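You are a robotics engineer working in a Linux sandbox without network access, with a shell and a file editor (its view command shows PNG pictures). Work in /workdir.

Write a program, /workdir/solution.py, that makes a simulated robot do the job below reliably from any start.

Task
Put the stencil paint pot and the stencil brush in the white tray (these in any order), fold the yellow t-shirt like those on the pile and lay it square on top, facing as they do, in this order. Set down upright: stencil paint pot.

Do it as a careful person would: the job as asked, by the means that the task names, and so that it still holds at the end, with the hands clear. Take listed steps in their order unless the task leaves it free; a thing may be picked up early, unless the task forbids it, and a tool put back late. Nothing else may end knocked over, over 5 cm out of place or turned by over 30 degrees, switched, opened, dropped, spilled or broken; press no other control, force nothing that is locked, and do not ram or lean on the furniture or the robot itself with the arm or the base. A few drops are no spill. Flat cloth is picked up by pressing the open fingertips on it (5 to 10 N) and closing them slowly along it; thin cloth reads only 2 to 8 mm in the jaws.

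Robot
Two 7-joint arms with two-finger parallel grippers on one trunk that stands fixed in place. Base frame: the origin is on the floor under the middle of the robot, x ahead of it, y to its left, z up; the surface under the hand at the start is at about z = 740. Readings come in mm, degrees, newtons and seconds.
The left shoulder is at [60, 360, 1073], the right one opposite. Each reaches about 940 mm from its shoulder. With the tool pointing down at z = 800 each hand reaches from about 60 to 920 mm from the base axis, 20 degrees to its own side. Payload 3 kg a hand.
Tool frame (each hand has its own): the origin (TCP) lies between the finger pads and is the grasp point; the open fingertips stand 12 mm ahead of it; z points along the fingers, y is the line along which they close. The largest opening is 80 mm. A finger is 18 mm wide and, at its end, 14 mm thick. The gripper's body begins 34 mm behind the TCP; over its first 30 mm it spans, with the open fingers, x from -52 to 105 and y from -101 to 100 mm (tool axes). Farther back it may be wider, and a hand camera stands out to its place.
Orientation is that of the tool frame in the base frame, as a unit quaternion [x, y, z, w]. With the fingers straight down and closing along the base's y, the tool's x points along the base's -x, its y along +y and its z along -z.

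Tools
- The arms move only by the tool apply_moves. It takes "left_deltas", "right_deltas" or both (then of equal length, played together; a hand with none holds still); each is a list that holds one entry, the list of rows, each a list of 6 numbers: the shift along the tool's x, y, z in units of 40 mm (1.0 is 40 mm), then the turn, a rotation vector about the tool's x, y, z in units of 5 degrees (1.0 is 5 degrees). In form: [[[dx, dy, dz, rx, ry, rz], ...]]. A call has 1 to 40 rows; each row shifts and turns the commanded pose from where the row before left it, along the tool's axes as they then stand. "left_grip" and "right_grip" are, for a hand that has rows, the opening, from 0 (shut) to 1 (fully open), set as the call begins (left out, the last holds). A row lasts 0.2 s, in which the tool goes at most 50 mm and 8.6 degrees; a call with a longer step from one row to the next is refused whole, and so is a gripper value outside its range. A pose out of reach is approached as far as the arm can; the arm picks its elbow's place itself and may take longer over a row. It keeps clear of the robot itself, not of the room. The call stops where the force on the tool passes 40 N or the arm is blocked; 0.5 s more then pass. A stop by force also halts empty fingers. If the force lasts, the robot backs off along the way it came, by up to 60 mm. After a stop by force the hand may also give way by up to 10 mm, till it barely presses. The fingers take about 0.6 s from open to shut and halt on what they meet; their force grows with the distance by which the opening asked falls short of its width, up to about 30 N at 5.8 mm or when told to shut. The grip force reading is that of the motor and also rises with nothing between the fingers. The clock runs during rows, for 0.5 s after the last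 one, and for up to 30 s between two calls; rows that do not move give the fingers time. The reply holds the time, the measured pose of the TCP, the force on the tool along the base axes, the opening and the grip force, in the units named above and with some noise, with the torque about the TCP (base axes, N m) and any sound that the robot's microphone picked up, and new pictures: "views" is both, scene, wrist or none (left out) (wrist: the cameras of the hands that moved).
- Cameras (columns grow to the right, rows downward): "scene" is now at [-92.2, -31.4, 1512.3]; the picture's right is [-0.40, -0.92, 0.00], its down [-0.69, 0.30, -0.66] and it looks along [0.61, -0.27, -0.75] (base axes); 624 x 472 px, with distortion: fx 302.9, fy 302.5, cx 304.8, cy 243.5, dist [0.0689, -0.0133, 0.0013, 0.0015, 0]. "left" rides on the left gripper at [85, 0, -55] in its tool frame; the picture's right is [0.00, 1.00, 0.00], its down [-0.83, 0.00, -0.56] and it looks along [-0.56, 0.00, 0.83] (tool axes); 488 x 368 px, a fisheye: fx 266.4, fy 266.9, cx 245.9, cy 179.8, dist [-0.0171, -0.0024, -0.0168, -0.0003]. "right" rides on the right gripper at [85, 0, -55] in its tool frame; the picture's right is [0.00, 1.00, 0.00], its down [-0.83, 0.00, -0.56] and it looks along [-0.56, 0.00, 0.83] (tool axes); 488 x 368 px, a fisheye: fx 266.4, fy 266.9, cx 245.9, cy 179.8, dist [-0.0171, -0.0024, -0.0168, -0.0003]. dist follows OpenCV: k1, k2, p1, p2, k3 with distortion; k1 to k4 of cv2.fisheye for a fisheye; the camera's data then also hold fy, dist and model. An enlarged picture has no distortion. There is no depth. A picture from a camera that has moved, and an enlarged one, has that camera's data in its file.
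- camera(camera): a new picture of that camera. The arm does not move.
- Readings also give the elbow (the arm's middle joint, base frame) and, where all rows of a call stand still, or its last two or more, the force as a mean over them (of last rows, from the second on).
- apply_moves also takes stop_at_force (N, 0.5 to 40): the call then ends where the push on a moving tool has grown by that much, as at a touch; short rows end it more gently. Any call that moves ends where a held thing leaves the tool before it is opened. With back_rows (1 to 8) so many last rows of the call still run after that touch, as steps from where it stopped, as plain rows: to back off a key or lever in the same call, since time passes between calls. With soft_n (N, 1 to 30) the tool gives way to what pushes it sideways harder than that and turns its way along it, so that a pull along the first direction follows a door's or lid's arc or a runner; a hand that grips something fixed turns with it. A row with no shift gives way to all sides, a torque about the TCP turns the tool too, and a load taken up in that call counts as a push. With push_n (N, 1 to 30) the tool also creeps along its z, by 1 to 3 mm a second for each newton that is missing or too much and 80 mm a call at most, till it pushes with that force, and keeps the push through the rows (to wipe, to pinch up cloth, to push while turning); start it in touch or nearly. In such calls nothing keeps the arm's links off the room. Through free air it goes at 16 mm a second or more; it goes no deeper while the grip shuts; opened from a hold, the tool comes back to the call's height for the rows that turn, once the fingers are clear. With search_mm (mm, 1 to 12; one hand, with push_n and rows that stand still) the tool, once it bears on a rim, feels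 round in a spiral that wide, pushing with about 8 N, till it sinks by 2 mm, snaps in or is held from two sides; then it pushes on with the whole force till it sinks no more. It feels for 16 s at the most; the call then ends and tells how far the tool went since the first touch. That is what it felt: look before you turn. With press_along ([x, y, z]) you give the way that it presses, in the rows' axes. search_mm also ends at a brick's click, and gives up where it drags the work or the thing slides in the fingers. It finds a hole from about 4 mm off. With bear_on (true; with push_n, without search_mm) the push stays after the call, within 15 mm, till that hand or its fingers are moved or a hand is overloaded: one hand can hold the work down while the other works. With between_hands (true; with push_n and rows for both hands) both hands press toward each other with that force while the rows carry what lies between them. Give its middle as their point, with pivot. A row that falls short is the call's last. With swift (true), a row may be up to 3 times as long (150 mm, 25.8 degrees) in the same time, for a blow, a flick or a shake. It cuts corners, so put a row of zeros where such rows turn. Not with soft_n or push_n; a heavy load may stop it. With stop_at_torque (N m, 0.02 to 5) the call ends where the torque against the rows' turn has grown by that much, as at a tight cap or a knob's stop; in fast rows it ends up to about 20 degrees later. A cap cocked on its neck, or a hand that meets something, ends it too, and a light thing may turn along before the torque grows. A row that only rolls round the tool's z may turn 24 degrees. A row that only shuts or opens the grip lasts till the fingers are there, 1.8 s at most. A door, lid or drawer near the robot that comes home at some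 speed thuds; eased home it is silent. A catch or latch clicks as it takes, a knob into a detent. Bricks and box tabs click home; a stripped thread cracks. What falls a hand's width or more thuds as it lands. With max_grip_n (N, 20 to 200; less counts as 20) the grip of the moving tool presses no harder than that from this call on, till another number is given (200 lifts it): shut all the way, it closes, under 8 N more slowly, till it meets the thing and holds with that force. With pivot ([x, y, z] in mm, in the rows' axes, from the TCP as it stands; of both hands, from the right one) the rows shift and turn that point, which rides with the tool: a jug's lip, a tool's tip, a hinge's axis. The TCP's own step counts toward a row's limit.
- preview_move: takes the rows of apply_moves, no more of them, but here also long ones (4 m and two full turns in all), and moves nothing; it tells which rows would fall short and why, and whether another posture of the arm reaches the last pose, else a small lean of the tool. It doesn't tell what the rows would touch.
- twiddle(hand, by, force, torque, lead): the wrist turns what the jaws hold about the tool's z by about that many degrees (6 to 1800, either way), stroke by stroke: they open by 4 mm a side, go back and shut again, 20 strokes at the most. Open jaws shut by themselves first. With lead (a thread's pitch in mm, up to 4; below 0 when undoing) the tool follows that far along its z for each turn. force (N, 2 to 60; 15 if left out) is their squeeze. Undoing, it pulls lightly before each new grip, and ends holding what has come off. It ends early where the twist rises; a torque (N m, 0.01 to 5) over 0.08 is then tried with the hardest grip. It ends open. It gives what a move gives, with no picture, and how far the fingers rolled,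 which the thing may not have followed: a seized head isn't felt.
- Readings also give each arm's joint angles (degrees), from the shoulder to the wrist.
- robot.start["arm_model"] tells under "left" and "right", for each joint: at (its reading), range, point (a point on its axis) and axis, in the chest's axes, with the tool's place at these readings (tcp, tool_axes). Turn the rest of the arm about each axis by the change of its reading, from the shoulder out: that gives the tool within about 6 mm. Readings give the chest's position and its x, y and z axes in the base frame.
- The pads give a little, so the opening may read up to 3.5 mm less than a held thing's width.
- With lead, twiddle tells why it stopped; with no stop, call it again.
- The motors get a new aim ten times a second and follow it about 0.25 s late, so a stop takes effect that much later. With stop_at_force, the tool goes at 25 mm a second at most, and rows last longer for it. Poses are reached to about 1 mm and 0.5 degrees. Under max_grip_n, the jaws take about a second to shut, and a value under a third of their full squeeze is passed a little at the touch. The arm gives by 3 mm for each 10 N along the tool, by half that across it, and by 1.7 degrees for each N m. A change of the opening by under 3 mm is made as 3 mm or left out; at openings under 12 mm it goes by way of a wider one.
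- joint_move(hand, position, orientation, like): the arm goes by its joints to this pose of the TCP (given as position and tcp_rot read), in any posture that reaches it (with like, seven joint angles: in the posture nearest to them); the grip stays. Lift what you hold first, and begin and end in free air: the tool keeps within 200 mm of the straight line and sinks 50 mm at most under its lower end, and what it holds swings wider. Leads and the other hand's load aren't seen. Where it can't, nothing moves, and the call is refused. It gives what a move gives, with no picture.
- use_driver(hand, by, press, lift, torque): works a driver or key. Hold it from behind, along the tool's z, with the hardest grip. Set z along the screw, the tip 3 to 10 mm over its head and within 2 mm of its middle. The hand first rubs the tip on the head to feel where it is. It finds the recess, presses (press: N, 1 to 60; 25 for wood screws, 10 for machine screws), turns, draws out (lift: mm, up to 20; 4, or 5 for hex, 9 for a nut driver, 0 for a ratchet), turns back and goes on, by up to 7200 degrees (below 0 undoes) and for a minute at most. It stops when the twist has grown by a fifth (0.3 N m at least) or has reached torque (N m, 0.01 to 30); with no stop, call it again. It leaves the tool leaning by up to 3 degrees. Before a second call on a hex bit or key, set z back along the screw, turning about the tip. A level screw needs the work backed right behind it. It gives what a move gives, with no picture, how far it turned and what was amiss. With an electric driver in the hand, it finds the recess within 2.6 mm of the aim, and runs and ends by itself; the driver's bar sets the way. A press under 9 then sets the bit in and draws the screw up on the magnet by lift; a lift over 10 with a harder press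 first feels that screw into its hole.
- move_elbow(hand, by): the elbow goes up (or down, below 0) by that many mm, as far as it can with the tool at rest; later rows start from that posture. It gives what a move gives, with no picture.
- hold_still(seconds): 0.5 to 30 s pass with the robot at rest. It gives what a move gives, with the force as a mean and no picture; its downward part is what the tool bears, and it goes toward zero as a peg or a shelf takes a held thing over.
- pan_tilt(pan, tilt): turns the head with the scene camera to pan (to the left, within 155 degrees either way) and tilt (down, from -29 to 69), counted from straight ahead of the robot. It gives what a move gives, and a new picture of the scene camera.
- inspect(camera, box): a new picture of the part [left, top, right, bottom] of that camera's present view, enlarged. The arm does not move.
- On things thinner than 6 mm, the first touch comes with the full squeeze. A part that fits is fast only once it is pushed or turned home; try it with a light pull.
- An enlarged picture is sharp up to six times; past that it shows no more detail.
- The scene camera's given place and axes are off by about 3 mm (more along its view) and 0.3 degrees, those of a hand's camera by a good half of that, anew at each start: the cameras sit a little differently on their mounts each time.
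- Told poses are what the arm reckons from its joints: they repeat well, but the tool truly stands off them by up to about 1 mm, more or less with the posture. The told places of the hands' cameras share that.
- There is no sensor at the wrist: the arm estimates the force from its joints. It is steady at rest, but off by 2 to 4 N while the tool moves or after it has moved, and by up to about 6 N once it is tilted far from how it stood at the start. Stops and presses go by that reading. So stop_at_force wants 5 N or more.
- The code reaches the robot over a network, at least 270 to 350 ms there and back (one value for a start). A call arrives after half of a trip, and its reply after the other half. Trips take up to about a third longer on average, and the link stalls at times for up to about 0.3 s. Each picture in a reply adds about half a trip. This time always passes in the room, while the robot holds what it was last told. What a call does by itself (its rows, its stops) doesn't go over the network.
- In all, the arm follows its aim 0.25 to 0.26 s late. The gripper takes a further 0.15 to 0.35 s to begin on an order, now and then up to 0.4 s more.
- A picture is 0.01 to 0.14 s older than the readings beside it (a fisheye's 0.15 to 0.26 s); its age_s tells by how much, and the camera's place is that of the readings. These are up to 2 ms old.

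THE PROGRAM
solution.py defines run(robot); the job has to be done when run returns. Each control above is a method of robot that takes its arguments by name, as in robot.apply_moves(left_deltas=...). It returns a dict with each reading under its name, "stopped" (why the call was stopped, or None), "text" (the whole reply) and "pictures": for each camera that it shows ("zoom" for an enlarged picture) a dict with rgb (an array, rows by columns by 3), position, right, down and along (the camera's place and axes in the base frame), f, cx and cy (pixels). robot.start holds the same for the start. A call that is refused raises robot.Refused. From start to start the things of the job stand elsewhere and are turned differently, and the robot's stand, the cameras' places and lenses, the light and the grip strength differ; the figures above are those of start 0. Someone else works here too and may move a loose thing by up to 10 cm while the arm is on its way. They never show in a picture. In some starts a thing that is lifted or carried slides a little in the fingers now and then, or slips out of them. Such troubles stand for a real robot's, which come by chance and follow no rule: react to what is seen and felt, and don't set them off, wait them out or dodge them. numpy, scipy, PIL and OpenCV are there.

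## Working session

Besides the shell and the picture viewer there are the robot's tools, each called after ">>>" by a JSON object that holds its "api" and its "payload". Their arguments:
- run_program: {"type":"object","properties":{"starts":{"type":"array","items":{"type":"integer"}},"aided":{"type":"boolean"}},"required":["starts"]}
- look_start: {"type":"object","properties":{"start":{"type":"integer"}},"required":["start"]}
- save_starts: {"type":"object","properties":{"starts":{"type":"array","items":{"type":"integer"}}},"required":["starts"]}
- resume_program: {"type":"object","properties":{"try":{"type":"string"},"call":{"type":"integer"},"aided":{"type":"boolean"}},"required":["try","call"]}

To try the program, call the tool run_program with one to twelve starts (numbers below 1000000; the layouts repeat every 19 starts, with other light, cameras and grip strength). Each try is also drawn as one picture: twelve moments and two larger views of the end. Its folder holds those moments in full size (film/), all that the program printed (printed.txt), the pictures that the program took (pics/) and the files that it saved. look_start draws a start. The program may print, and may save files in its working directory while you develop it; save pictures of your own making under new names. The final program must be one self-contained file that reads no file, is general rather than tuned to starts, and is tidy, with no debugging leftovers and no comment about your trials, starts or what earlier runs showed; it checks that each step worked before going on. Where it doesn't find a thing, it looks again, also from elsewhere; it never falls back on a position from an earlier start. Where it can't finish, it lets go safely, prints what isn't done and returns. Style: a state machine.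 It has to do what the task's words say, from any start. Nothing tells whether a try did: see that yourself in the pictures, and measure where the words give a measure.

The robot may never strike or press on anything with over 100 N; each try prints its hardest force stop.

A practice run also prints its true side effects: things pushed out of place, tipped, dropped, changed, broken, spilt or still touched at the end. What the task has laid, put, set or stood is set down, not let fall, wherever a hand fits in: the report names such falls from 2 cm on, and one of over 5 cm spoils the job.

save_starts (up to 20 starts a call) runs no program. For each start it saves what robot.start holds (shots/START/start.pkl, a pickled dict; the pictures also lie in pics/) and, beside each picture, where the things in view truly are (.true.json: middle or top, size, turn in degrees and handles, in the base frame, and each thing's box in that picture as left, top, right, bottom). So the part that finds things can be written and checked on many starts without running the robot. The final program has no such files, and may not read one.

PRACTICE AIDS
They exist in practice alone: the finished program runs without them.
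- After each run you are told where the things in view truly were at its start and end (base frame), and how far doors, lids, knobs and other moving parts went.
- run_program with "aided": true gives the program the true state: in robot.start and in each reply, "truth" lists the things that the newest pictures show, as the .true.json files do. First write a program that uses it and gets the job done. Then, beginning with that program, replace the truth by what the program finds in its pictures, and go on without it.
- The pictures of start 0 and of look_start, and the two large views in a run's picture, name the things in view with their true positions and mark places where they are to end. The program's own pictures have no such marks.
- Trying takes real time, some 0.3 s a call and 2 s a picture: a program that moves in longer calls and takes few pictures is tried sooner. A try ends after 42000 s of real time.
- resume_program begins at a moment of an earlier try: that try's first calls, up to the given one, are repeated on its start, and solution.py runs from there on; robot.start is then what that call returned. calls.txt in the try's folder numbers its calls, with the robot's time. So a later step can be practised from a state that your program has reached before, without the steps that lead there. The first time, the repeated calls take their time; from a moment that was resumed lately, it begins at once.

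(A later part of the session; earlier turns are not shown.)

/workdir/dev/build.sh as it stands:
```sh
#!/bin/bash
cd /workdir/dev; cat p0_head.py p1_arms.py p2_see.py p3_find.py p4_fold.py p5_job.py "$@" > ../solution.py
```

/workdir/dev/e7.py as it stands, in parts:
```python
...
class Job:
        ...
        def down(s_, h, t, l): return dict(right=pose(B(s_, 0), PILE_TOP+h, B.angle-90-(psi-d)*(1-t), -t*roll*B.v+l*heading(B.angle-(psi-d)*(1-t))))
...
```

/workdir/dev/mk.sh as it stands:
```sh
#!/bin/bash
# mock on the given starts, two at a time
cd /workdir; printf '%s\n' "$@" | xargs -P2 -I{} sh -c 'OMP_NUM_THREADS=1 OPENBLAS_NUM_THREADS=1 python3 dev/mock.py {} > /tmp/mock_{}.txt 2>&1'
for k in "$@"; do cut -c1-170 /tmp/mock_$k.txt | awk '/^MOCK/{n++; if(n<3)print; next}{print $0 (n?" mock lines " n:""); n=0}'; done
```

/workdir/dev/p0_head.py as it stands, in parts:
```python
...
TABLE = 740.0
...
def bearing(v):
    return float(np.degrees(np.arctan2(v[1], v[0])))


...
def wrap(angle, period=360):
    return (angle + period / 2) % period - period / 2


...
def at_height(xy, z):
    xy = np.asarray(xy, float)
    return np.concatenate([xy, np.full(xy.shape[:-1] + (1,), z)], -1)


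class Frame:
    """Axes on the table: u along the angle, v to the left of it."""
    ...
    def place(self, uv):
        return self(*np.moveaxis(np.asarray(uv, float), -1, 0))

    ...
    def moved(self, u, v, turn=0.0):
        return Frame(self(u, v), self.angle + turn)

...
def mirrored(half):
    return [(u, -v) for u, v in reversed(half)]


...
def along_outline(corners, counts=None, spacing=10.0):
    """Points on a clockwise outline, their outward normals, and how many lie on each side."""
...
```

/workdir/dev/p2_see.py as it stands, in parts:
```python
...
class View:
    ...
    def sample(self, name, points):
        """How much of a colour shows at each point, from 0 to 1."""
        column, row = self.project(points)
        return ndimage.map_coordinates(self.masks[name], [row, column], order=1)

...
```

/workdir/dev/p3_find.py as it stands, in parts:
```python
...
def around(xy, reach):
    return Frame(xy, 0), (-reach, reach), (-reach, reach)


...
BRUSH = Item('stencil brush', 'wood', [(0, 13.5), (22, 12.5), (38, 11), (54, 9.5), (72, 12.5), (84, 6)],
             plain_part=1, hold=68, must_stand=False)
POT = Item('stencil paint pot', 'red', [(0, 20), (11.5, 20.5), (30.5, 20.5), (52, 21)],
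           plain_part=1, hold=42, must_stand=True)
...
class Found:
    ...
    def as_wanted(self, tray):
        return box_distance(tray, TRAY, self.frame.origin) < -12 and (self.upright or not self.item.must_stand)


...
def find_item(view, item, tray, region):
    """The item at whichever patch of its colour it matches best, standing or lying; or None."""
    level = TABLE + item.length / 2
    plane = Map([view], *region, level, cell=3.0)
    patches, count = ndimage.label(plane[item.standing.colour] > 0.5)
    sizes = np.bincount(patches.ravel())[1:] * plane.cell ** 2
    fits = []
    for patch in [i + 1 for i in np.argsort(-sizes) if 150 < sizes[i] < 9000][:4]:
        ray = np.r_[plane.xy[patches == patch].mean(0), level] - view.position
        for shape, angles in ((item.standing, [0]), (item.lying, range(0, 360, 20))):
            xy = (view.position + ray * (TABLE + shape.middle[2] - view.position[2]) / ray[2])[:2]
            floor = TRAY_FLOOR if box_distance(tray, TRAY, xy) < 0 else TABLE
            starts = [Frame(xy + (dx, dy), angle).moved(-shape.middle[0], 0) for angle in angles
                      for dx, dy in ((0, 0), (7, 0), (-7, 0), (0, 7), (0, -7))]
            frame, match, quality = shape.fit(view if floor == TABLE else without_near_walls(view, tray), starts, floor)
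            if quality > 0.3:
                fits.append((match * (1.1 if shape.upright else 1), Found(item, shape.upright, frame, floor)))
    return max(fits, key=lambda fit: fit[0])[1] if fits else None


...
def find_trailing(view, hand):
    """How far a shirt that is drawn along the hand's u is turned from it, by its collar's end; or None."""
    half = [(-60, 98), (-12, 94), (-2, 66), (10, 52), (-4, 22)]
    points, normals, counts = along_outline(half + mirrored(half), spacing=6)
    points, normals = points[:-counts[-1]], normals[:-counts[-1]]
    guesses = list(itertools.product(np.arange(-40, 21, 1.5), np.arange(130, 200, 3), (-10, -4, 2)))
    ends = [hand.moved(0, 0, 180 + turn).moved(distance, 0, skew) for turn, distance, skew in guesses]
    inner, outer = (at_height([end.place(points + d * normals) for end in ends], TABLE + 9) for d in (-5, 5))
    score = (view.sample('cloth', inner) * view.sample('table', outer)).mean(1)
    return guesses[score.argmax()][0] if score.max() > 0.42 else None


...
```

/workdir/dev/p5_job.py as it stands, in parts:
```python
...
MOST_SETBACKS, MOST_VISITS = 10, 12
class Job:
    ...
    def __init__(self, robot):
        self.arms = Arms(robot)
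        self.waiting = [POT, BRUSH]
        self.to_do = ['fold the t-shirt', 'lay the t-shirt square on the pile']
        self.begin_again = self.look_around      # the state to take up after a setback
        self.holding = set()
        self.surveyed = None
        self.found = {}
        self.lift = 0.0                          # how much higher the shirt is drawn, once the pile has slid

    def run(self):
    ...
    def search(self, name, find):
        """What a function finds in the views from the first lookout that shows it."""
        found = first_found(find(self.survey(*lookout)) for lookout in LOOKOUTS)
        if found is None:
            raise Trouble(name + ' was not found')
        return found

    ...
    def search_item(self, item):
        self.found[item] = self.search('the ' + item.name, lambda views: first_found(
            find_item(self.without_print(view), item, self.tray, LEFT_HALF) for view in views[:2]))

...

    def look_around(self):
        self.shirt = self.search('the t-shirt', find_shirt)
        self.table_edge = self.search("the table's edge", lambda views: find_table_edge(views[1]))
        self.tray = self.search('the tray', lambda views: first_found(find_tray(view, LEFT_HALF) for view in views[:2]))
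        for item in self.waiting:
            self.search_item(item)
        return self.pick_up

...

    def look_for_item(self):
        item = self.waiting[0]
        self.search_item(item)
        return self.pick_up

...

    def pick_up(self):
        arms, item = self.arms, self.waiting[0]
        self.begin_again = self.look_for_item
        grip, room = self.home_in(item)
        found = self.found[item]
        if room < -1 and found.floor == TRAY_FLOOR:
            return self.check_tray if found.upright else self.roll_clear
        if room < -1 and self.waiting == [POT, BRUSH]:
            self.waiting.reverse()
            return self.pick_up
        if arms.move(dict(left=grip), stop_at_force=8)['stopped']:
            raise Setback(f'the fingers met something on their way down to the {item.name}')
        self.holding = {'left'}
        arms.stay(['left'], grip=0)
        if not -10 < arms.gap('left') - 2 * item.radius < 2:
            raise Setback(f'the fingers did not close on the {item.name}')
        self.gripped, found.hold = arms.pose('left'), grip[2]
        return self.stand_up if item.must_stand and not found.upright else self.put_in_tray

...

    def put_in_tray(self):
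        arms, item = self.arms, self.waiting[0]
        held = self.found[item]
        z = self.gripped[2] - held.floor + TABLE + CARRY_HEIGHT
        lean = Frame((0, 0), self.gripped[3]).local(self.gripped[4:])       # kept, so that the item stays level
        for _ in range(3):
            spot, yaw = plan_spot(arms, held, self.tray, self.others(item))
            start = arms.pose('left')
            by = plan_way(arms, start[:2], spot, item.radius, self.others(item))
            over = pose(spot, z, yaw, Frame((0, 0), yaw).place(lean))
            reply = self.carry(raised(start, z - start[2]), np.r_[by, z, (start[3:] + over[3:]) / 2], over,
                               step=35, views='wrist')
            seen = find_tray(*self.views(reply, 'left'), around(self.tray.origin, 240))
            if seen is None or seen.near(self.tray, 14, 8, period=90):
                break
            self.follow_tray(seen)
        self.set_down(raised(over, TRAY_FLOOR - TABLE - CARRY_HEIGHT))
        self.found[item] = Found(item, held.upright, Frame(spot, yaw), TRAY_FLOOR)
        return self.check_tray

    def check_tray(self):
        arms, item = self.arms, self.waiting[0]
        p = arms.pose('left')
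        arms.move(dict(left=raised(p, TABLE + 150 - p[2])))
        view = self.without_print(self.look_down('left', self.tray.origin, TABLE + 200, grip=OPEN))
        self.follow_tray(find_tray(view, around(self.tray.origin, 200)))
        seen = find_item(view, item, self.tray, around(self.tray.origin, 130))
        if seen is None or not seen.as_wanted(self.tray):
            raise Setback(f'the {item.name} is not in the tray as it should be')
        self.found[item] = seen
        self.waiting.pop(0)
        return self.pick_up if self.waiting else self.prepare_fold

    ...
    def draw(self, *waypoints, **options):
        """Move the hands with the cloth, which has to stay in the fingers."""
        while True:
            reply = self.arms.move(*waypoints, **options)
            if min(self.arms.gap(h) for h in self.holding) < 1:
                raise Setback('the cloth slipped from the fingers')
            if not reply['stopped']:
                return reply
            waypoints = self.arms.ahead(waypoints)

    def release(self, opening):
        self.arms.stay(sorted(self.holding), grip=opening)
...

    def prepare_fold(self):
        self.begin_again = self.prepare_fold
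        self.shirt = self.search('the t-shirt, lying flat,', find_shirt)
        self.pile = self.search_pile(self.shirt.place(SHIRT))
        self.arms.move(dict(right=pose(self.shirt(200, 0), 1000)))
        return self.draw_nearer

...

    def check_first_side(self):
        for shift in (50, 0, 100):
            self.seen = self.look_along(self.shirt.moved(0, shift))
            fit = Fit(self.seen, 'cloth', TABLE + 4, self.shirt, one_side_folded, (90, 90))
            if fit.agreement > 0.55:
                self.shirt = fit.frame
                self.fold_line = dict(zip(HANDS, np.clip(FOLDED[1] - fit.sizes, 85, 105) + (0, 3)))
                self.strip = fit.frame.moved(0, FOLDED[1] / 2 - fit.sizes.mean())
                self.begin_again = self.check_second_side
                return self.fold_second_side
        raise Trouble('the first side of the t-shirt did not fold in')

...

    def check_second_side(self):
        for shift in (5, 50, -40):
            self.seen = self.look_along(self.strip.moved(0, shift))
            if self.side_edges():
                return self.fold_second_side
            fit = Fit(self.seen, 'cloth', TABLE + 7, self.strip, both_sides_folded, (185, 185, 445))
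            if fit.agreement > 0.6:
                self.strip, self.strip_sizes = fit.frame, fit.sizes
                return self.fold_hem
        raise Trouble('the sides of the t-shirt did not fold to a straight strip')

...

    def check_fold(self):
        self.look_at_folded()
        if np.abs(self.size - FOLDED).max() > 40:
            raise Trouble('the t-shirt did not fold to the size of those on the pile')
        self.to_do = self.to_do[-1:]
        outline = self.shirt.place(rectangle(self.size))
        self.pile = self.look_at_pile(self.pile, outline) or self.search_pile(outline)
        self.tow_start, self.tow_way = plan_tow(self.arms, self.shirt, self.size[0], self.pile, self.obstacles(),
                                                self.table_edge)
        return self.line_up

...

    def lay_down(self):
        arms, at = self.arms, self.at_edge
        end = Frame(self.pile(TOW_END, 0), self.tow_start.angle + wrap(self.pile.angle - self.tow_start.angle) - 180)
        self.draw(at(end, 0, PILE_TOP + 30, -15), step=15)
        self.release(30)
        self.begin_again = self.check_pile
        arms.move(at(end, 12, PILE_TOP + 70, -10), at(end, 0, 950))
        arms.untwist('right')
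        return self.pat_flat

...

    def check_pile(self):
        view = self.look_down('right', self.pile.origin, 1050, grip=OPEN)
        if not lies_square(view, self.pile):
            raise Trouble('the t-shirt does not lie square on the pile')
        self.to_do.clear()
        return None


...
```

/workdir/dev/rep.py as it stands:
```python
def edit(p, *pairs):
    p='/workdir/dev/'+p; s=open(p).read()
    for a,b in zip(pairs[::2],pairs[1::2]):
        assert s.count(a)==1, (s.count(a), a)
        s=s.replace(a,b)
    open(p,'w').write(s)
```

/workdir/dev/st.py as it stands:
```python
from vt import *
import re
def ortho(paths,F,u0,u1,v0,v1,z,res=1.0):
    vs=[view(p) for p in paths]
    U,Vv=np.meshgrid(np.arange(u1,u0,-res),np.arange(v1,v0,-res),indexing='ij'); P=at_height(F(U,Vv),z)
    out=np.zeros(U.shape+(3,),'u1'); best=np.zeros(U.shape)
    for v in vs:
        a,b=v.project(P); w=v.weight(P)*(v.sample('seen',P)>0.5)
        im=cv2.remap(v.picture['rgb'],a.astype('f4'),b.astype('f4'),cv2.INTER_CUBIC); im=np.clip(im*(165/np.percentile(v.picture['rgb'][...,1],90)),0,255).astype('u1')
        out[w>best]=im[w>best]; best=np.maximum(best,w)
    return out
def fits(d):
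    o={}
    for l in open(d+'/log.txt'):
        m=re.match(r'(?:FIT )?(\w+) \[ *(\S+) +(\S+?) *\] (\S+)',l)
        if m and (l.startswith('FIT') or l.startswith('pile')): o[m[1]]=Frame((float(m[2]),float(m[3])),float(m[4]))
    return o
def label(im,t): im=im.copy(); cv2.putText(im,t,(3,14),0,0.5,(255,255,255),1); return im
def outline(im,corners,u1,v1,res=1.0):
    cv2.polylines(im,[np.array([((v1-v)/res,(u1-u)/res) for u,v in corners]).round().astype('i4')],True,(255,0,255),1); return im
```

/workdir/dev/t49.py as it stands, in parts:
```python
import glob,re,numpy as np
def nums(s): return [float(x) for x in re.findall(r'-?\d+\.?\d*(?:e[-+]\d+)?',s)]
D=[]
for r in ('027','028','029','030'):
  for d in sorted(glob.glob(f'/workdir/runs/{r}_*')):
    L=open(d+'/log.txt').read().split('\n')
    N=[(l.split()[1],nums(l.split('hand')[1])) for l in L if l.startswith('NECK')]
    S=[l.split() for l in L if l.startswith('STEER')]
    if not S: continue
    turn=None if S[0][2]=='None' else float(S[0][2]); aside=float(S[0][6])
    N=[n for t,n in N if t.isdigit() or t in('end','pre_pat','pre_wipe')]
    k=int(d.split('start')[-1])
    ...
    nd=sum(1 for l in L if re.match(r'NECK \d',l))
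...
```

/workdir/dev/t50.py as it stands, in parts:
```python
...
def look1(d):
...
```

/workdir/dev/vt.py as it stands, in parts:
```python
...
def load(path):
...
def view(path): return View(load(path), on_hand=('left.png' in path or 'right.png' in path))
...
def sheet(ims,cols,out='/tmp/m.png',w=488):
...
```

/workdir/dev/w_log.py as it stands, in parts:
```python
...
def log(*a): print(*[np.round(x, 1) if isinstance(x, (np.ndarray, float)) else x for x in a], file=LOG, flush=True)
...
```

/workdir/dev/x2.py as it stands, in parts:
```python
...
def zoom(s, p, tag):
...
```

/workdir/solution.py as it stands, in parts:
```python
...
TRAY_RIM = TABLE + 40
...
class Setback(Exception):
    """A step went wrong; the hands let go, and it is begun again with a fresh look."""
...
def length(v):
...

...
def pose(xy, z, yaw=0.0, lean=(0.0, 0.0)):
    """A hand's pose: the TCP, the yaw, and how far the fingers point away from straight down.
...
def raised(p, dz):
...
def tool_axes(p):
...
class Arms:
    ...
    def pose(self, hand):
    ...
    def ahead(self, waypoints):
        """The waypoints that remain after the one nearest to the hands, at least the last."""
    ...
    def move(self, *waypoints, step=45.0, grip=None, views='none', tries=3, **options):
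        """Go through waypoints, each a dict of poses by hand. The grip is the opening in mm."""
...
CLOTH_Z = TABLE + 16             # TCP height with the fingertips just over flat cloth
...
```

View /tmp/m.png

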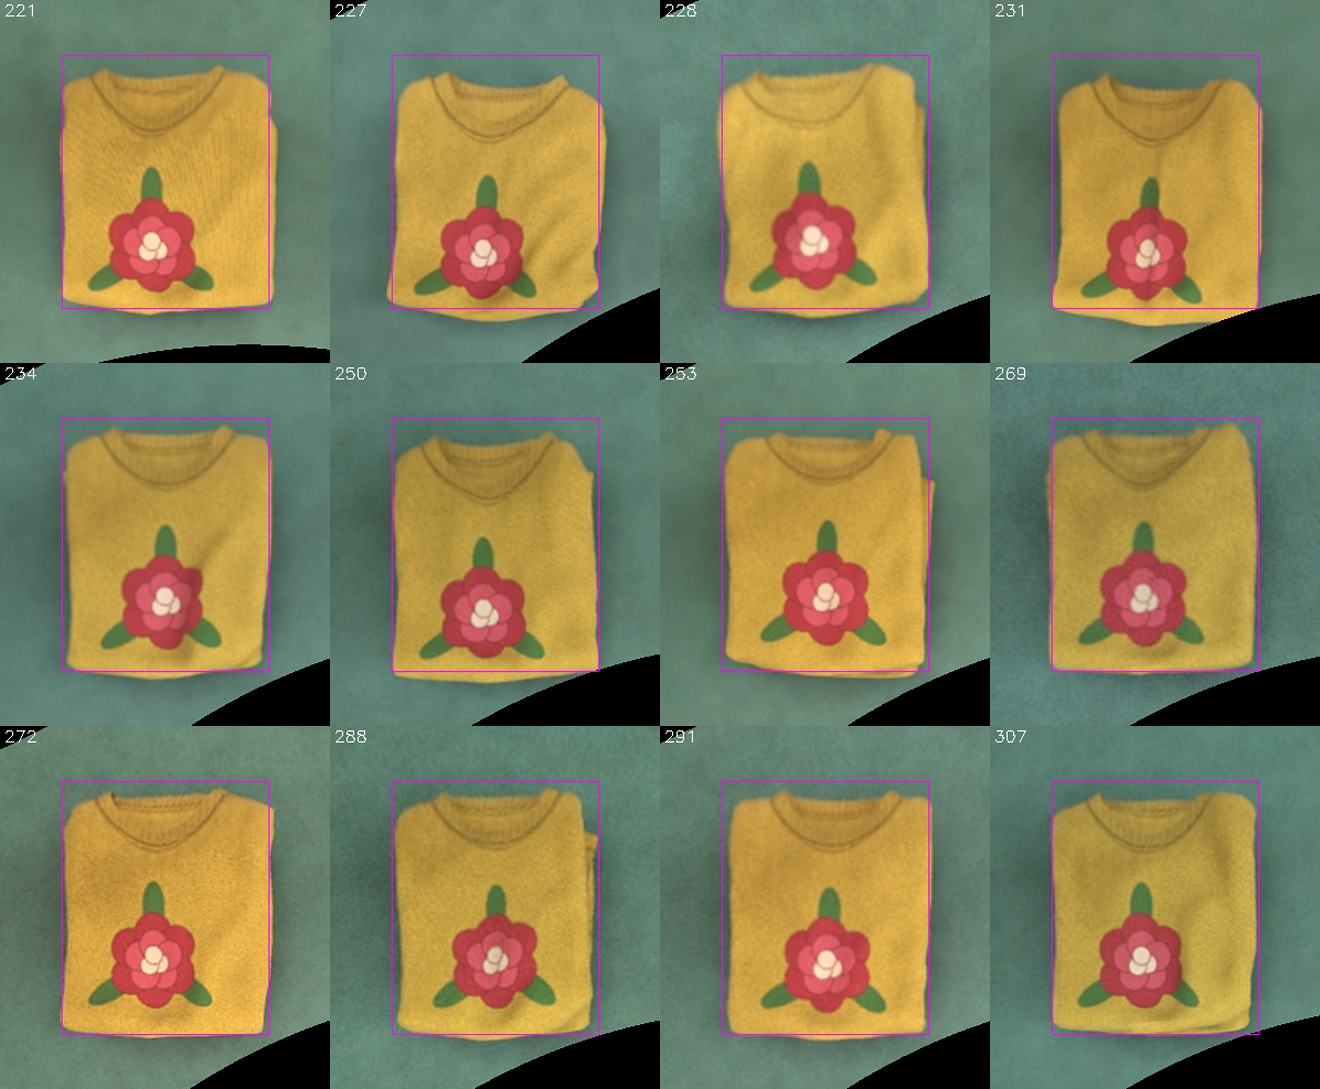

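```bash
cd /workdir/dev; cat > t52.py <<'E'
from st import *
import re
from t50 import look1
def ft(view, hand, z):
    half = [(-60, 98), (-12, 94), (-2, 66), (10, 52), (-4, 22)]
    points, normals, counts = along_outline(half + mirrored(half), spacing=6)
    points, normals = points[:-counts[-1]], normals[:-counts[-1]]
    guesses = list(itertools.product(np.arange(-45, 21, 1.5), np.arange(130, 200, 3), (-10, -4, 2)))
    ends = [hand.moved(0, 0, 180 + turn).moved(distance, 0, skew) for turn, distance, skew in guesses]
    inner, outer = (at_height([end.place(points + d * normals) for end in ends], TABLE + z) for d in (-5, 5))
    score = (view.sample('cloth', inner) * view.sample('table', outer)).mean(1)
    return guesses[score.argmax()], score.max()
ims=[]; E=[]
for d in sorted(glob.glob('/workdir/runs/031_*')):
    L=open(d+'/log.txt').read(); m=re.search(r'TRAIL \S+ hand \[ *(\S+) +(\S+?) *\] (\S+)',L); H=Frame((float(m[1]),float(m[2])),float(m[3])); true=float(re.search(r'STEER turn (\S+)',L)[1])
    v=view(sorted(glob.glob(d+'/pics/*_left.png'))[-1]); R=[ft(v,H,z) for z in (3,9,15)]
    print(d[-3:],true,[(g[0],int(g[1]),g[2],round(float(s),2)) for g,s in R]); E.append([g[0]-true for g,s in R])
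    z=load(sorted(glob.glob(d+'/pics/*zoom.png'))[-1]); ims.append(label(z['rgb'],d[-3:]))
print(np.mean(E,0),np.std(E,0)); sheet(ims,6,w=240)
E
rm -f /tmp/m.png; python3 t52.py
```

```text
221 -15.8 [(np.float64(-13.5), 175, -4, 0.65), (np.float64(-12.0), 172, -4, 0.57), (np.float64(-9.0), 172, -10, 0.58)]
227 -9.8 [(np.float64(-9.0), 172, -4, 0.59), (np.float64(-7.5), 172, -4, 0.57), (np.float64(-6.0), 169, -4, 0.55)]
228 -14.3 [(np.float64(-19.5), 178, 2, 0.57), (np.float64(-16.5), 175, 2, 0.61), (np.float64(-13.5), 169, -4, 0.53)]
231 -31.6 [(np.float64(-30.0), 175, 2, 0.6), (np.float64(-28.5), 172, -4, 0.7), (np.float64(-25.5), 172, -4, 0.65)]
234 -24.5 [(np.float64(-24.0), 193, 2, 0.63), (np.float64(-19.5), 193, -4, 0.58), (np.float64(-18.0), 193, -4, 0.63)]
250 -24.7 [(np.float64(-25.5), 175, 2, 0.52), (np.float64(-22.5), 178, 2, 0.53), (np.float64(-22.5), 178, 2, 0.52)]
253 -29.1 [(np.float64(-28.5), 193, -4, 0.59), (np.float64(-27.0), 193, -4, 0.65), (np.float64(-24.0), 193, -4, 0.61)]
269 -22.2 [(np.float64(-24.0), 190, 2, 0.66), (np.float64(-21.0), 190, 2, 0.65), (np.float64(-19.5), 193, -4, 0.67)]
272 -28.3 [(np.float64(-27.0), 196, 2, 0.54), (np.float64(-24.0), 193, -4, 0.53), (np.float64(-22.5), 196, -4, 0.54)]
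288 -26.1 [(np.float64(-27.0), 193, 2, 0.65), (np.float64(-24.0), 193, 2, 0.59), (np.float64(-22.5), 193, -4, 0.59)]
291 -26.6 [(np.float64(-27.0), 199, 2, 0.65), (np.float64(-24.0), 199, 2, 0.67), (np.float64(-22.5), 199, 2, 0.58)]
307 -23.5 [(np.float64(-19.5), 193, -4, 0.6), (np.float64(-19.5), 193, -4, 0.62), (np.float64(-15.0), 196, -10, 0.56)]
[0.16666667 2.54166667 4.66666667] [2.20504472 1.77972766 2.10647151]
```

View /tmp/m.png

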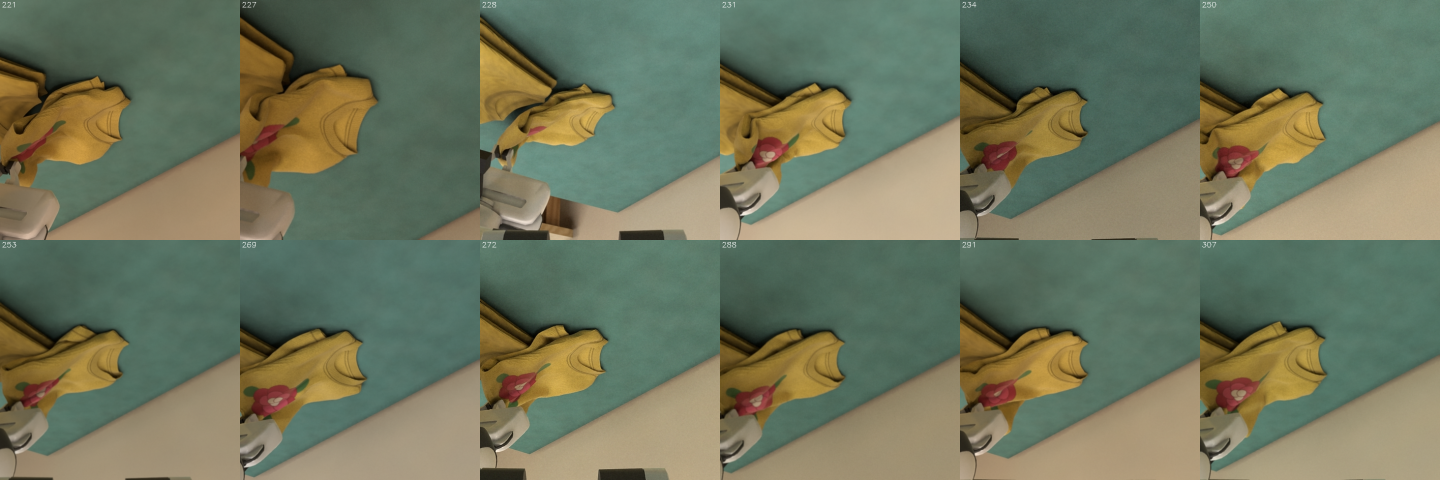

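```bash
cd /workdir/dev; cat > t53.py <<'E'
from st import *
import re
from t50 import look1
exec(open('t52.py').read().split('ims=[]')[0].split('from t50 import look1')[1].replace('130, 200','130, 215'))
E=[]
for d in sorted(glob.glob('/workdir/runs/0[23][8901]_*')):
    if d.split('/')[-1][:3] not in ('028','029','030','031'): continue
    F,P,N=look1(d); n=N[0]; H=F.moved(n[0],n[1],n[3]); true=wrap(bearing(F(n[6],n[7])-H.origin)-H.angle-180)
    v=view(P[0]); R=[ft(v,H,z) for z in (4,9)]
    print(d[-3:],'%.0f'%true,[(float(g[0]),round(float(s),2)) for g,s in R],end=' | ')
    if min(s for g,s in R)>0.42: E.append([g[0]-true for g,s in R])
print(); print(len(E),np.mean(E,0),np.std(E,0))
E
python3 t53.py
```

```text
159 -8 [(-9.0, 0.61), (-9.0, 0.65)] | 168 -11 [(-12.0, 0.58), (-12.0, 0.59)] | 169 -13 [(-13.5, 0.59), (-12.0, 0.59)] | 170 -11 [(-12.0, 0.63), (-10.5, 0.64)] | 171 -11 [(-12.0, 0.61), (-9.0, 0.55)] | 172 -9 [(-10.5, 0.49), (-10.5, 0.54)] | 173 -3 [(-4.5, 0.63), (-3.0, 0.7)] | 174 -26 [(-28.5, 0.19), (-28.5, 0.19)] | 175 -14 [(-15.0, 0.52), (-15.0, 0.51)] | 176 -3 [(-3.0, 0.6), (-3.0, 0.65)] | 177 -34 [(-27.0, 0.23), (-28.5, 0.23)] | 187 -10 [(-10.5, 0.52), (-10.5, 0.56)] | 188 -17 [(-15.0, 0.52), (-15.0, 0.53)] | 189 -14 [(-15.0, 0.58), (-13.5, 0.57)] | 190 -19 [(-18.0, 0.25), (-18.0, 0.23)] | 191 -6 [(-6.0, 0.63), (-6.0, 0.63)] | 192 -7 [(-7.5, 0.57), (-7.5, 0.58)] | 193 -22 [(4.5, 0.24), (-27.0, 0.24)] | 194 -18 [(-18.0, 0.62), (-18.0, 0.64)] | 195 -10 [(-10.5, 0.66), (-10.5, 0.68)] | 196 -20 [(-25.5, 0.32), (-25.5, 0.34)] | 197 -1 [(-1.5, 0.62), (-3.0, 0.63)] | 198 -14 [(-12.0, 0.64), (-12.0, 0.68)] | 199 -8 [(-9.0, 0.63), (-9.0, 0.62)] | 200 -11 [(-10.5, 0.48), (-10.5, 0.51)] | 201 -7 [(-7.5, 0.61), (-6.0, 0.59)] | 202 -25 [(-24.0, 0.54), (-22.5, 0.57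)] | 203 -15 [(-16.5, 0.53), (-15.0, 0.59)] | 204 -12 [(-12.0, 0.61), (-10.5, 0.57)] | 205 -17 [(-18.0, 0.51), (-18.0, 0.51)] | 206 -6 [(-6.0, 0.71), (-6.0, 0.76)] | 207 -15 [(-15.0, 0.56), (-15.0, 0.55)] | 208 -4 [(-3.0, 0.58), (-3.0, 0.55)] | 209 -13 [(-13.5, 0.54), (-10.5, 0.54)] | 212 -18 [(-13.5, 0.3), (-13.5, 0.3)] | 215 -27 [(-24.0, 0.22), (-24.0, 0.23)] | 221 -16 [(-15.0, 0.53), (-13.5, 0.59)] | 227 -10 [(-9.0, 0.65), (-9.0, 0.65)] | 228 -14 [(-13.5, 0.65), (-13.5, 0.64)] | 231 -32 [(-31.5, 0.2), (-31.5, 0.2)] | 234 -24 [(-22.5, 0.19), (-25.5, 0.19)] | 250 -25 [(-30.0, 0.19), (-27.0, 0.21)] | 253 -29 [(-25.5, 0.19), (-25.5, 0.21)] | 269 -22 [(-24.0, 0.3), (-24.0, 0.33)] | 272 -28 [(-24.0, 0.22), (-24.0, 0.21)] | 288 -26 [(-24.0, 0.21), (-24.0, 0.21)] | 291 -27 [(-22.5, 0.21), (-22.5, 0.21)] | 307 -23 [(-25.5, 0.32), (-25.5, 0.33)] | 
32 [-0.23473399  0.32776601] [0.87661514 1.12910055]
```

```bash
cd /workdir/dev; python3 - <<'E'
from rep import edit
edit('p3_find.py', "np.arange(-40, 21, 1.5), np.arange(130, 200, 3)", "np.arange(-45, 21, 1.5), np.arange(130, 215, 3)",
"for end in ends], TABLE + 9) for d", "for end in ends], TABLE + 4) for d")
E
cat > t54.py <<'E'
# is the pot still seen upright in the last tray picture?
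from st import *
import re
bad=[]; n=0
for d in sorted(glob.glob('/workdir/runs/0[23]*')):
    if d.split('/')[-1][:3] not in ('021','025','027','028','029','030','031'): continue
    L=open(d+'/log.txt').read().split('\n')
    T=[i for i,l in enumerate(L) if l.startswith('tray [')]
    if len(T)<2: continue
    m=re.match(r'tray \[ *(\S+) +(\S+?) *\] (\S+)',L[T[-1]]); tray=Frame((float(m[1]),float(m[2])),float(m[3]))
    call=[int(l.split()[0]) for l in L[:T[-1]] if ' apply ' in l and l.rstrip().endswith('left')][-1]
    k=sum(1 for l in L[:T[-1]] if (' apply ' in l) and re.search(r'\bleft\b',l.split('el [')[-1].split('STOP')[0] if 'STOP' not in l else l[-18:]))
    P=sorted(glob.glob(d+'/pics/*_left.png'))
    P=[p for p in P if length(np.array(load(p)['position'][:2])-tray.origin)<200 and 985<load(p)['position'][2]<1005]
    v=view(P[-1]); n+=1
    out=[]
    for item in (POT,BRUSH):
        f=find_item(v,item,tray,around(tray.origin,130)); out.append(f and (f.upright,bool(f.as_wanted(tray))))
    if out[0]!=(True,True) or not out[1] or not out[1][1]: print(d[-3:],P[-1][-13:],out)
print(n)
E
time python3 t54.py; ./build.sh; cd ..; awk 'length>120{print FILENAME": "FNR": "length}' solution.py; python3 -m pyflakes solution.py 2>&1 | head
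```

```text
133 /069_left.png [None, None]
134 /073_left.png [None, None]
138 /073_left.png [None, None]
139 /073_left.png [None, None]
141 /076_left.png [None, None]
143 /069_left.png [None, None]
158 /080_left.png [None, None]
160 /085_left.png [None, None]
162 /076_left.png [None, None]
165 /081_left.png [None, None]
168 /081_left.png [None, None]
168 /080_left.png [None, None]
171 /102_left.png [None, None]
191 /081_left.png [None, None]
196 /080_left.png [None, None]
215 /081_left.png [None, None]
221 /079_left.png [None, None]
272 /106_left.png [None, None]
84
solution.py: 1075: 123
solution.py: 1111: 124
solution.py: 1280: 122
python3.13: No module named pyflakes
real	0m52.906s
user	0m45.447s
sys	0m0.778s
```

```bash
cd /workdir/dev; sed -i 's/    v=view(P\[-1\]); n+=1/    last=sorted(glob.glob(d+"\/pics\/*_scene.png"))[-1]; v=view([p for p in P if p<last][-1]); n+=1/' t54.py; python3 t54.py; cd ..; sed -n '1075p;1111p;1280p' solution.py; python3 - <<'E'
import ast,re
s=open('/workdir/solution.py').read(); t=ast.parse(s)
names=set()
for n in ast.walk(t):
    if isinstance(n,(ast.FunctionDef,ast.ClassDef)): names.add(n.name)
    if isinstance(n,ast.Name) and isinstance(n.ctx,ast.Store): names.add(n.id)
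    if isinstance(n,ast.Attribute) and isinstance(n.ctx,ast.Store): names.add(n.attr)
    if isinstance(n,ast.arg): names.add(n.arg)
print([x for x in names if len(re.findall(r'\b'+x+r'\b',s))<2])
for f in ast.walk(t):
    if isinstance(f,ast.FunctionDef):
        st={n.id for n in ast.walk(f) if isinstance(n,ast.Name) and isinstance(n.ctx,ast.Store)}|{a.arg for a in f.args.args}
        ld={n.id for n in ast.walk(f) if isinstance(n,ast.Name) and isinstance(n.ctx,ast.Load)}
        u=st-ld-{'_','self'}
        if u: print(f.name,u)
E
```

```text
84
        on_top = pose(found.frame.origin + way * (4 if found.top < TRAY_RIM else -9), found.top + 12, arms.pose('left')[3])
        arms.move(dict(left=p - np.r_[50 * tool_axes(p)[:, 2], 0, 0, 0]), dict(left=pose(place, TABLE + 180, yaw)), step=25)
                z = CLOTH_Z + 0.85 * radius * np.sin(np.radians(angle)) + (10 if h == 'left' else 16) * min(1, angle / 90)
['__call__', '__getitem__']
find_item {'count'}
```

```bash
cd /workdir/dev; cp p5_job.py old/p5_031.py; python3 - <<'E'
from rep import edit
edit('p3_find.py', "patches, count = ndimage.label(plane[item.standing.colour] > 0.5)", "patches, _ = ndimage.label(plane[item.standing.colour] > 0.5)")
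edit('p5_job.py',
'''        self.holding = set()
        self.surveyed = None
        self.found = {}
        self.lift = 0.0                          # how much higher the shirt is drawn, once the pile has slid
''',
'''        self.holding = set()                     # the hands that have closed on something
        self.surveyed = self.seen = None         # the newest views from a lookout, and along the shirt
        self.found = {}                          # where each item is
        self.table_edge = self.tray = self.pile = self.shirt = None
        self.gripped = None                      # the pose in which the item was taken
        self.fold_line = self.strip = self.strip_sizes = self.size = None      # measures of the folds so far
        self.tow_start = self.tow_way = None
        self.lift = 0.0                          # how much higher the shirt is drawn, once the pile has slid
''',
'''        on_top = pose(found.frame.origin + way * (4 if found.top < TRAY_RIM else -9), found.top + 12, arms.pose('left')[3])
''',
'''        touch = found.frame.origin + way * (4 if found.top < TRAY_RIM else -9)
        on_top = pose(touch, found.top + 12, arms.pose('left')[3])
''',
'''        arms.move(dict(left=p - np.r_[50 * tool_axes(p)[:, 2], 0, 0, 0]), dict(left=pose(place, TABLE + 180, yaw)), step=25)
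''',
'''        drawn_back = p - np.r_[50 * tool_axes(p)[:, 2], 0, 0, 0]
        arms.move(dict(left=drawn_back), dict(left=pose(place, TABLE + 180, yaw)), step=25)
''',
'''                z = CLOTH_Z + 0.85 * radius * np.sin(np.radians(angle)) + (10 if h == 'left' else 16) * min(1, angle / 90)
''',
'''                layers = 10 if h == 'left' else 16
                z = CLOTH_Z + 0.85 * radius * np.sin(np.radians(angle)) + layers * min(1, angle / 90)
''',
'''        arms, item = self.arms, self.waiting[0]
        p = arms.pose('left')
        arms.move(dict(left=raised(p, TABLE + 150 - p[2])))
''',
'''        """Look into the tray: whatever has been put there has to be in it as wanted."""
        arms, later = self.arms, self.waiting[1:]
        p = arms.pose('left')
        arms.move(dict(left=raised(p, TABLE + 150 - p[2])))
''',
'''        seen = find_item(view, item, self.tray, around(self.tray.origin, 130))
        if seen is None or not seen.as_wanted(self.tray):
            raise Setback(f'the {item.name} is not in the tray as it should be')
        self.found[item] = seen
        self.waiting.pop(0)
''',
'''        seen = {item: find_item(view, item, self.tray, around(self.tray.origin, 130))
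                for item in self.found if item not in later}
        good = {item: found for item, found in seen.items() if found and found.as_wanted(self.tray)}
        self.found.update(good)
        self.waiting = [item for item in seen if item not in good] + later
        if len(good) < len(seen):
            raise Setback(f'the {self.waiting[0].name} is not in the tray as it should be')
''',
'''        while True:
            reply = self.arms.move(*waypoints, **options)
''',
'''        for _ in range(MOST_VISITS):
            reply = self.arms.move(*waypoints, **options)
''',
'''            waypoints = self.arms.ahead(waypoints)
''',
'''            waypoints = self.arms.ahead(waypoints)
        raise Setback('the hands keep stopping with the cloth')
''',
'''    def look_around(self):
''','''    def look_around(self):
        """Find the shirt, the tray and what is to go into it."""
''',
'''    def look_for_item(self):
        item = self.waiting[0]
        self.search_item(item)
''','''    def look_for_item(self):
        self.search_item(self.waiting[0])
''',
'''    def pick_up(self):
''','''    def pick_up(self):
        """Take the next item with the left hand, or first make room for the fingers."""
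''',
'''    def put_in_tray(self):
''','''    def put_in_tray(self):
        """Carry the item over the tray, see that the tray is still there, and set it down."""
''',
'''    def prepare_fold(self):
''','''    def prepare_fold(self):
        """Find the flat shirt and the pile afresh."""
''',
'''    def check_first_side(self):
''','''    def check_first_side(self):
        """Measure the first fold; the second one makes up for where it came to lie."""
''',
'''    def check_second_side(self):
''','''    def check_second_side(self):
        """Measure the strip, or fold again what still lies out."""
''',
'''    def check_fold(self):
''','''    def check_fold(self):
        """Measure the folded shirt and the pile, and plan the way from one to the other."""
''',
'''    def lay_down(self):
''','''    def lay_down(self):
        """Lower the held edge onto the pile's lower edge and let go."""
''',
'''    def check_pile(self):
''','''    def check_pile(self):
        """Look at the pile from above, with the hand clear of it."""
''')
E
./build.sh; cd ..; awk 'length>120{print FILENAME": "FNR": "length}' solution.py; wc solution.py; grep -n -i 'start[0-9 ]\|trial\|run \|debug\|truth\|open(' solution.py | head -20; cd dev; ./mk.sh 320 321 326 329
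```

```text
 1490  9252 76180 solution.py
747:    points = np.r_[[(start + spot) / 2], spot + 110 * heading(np.arange(0, 360, 15)).T]
749:    path = np.r_[start + shares * (points - start), points + shares * (spot - points)]
822:LAST_BEND, LAST_RUN = 120.0, 100.0
852:    The way passes beyond the pile and bends round onto it, with as long a straight run as the arm reaches.
855:    for run in np.arange(LAST_RUN, 30, -TOW_STEP):
865:                start = way[0].moved(-ROLL - along / 2, 0)
918:        self.tow_start = self.tow_way = None
1140:            start = arms.pose('left')
Stopping: the t-shirt does not lie square on the pile
Not done: lay the t-shirt square on the pile
start 320 calls 107 t 218 elbow y (383, 66, 1399) z (1090, 85, 'right')
Stopping: the t-shirt does not lie square on the pile
Not done: lay the t-shirt square on the pile
start 321 calls 106 t 218 elbow y (387, 67, 1398) z (1103, 84, 'right')
Stopping: the t-shirt does not lie square on the pile
Not done: lay the t-shirt square on the pile
start 326 calls 104 t 218 elbow y (359, 65, 1399) z (1077, 82, 'right')
Stopping: the t-shirt does not lie square on the pile
Not done: lay the t-shirt square on the pile
start 329 calls 106 t 221 elbow y (406, 65, 1396) z (1077, 84, 'right')
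```

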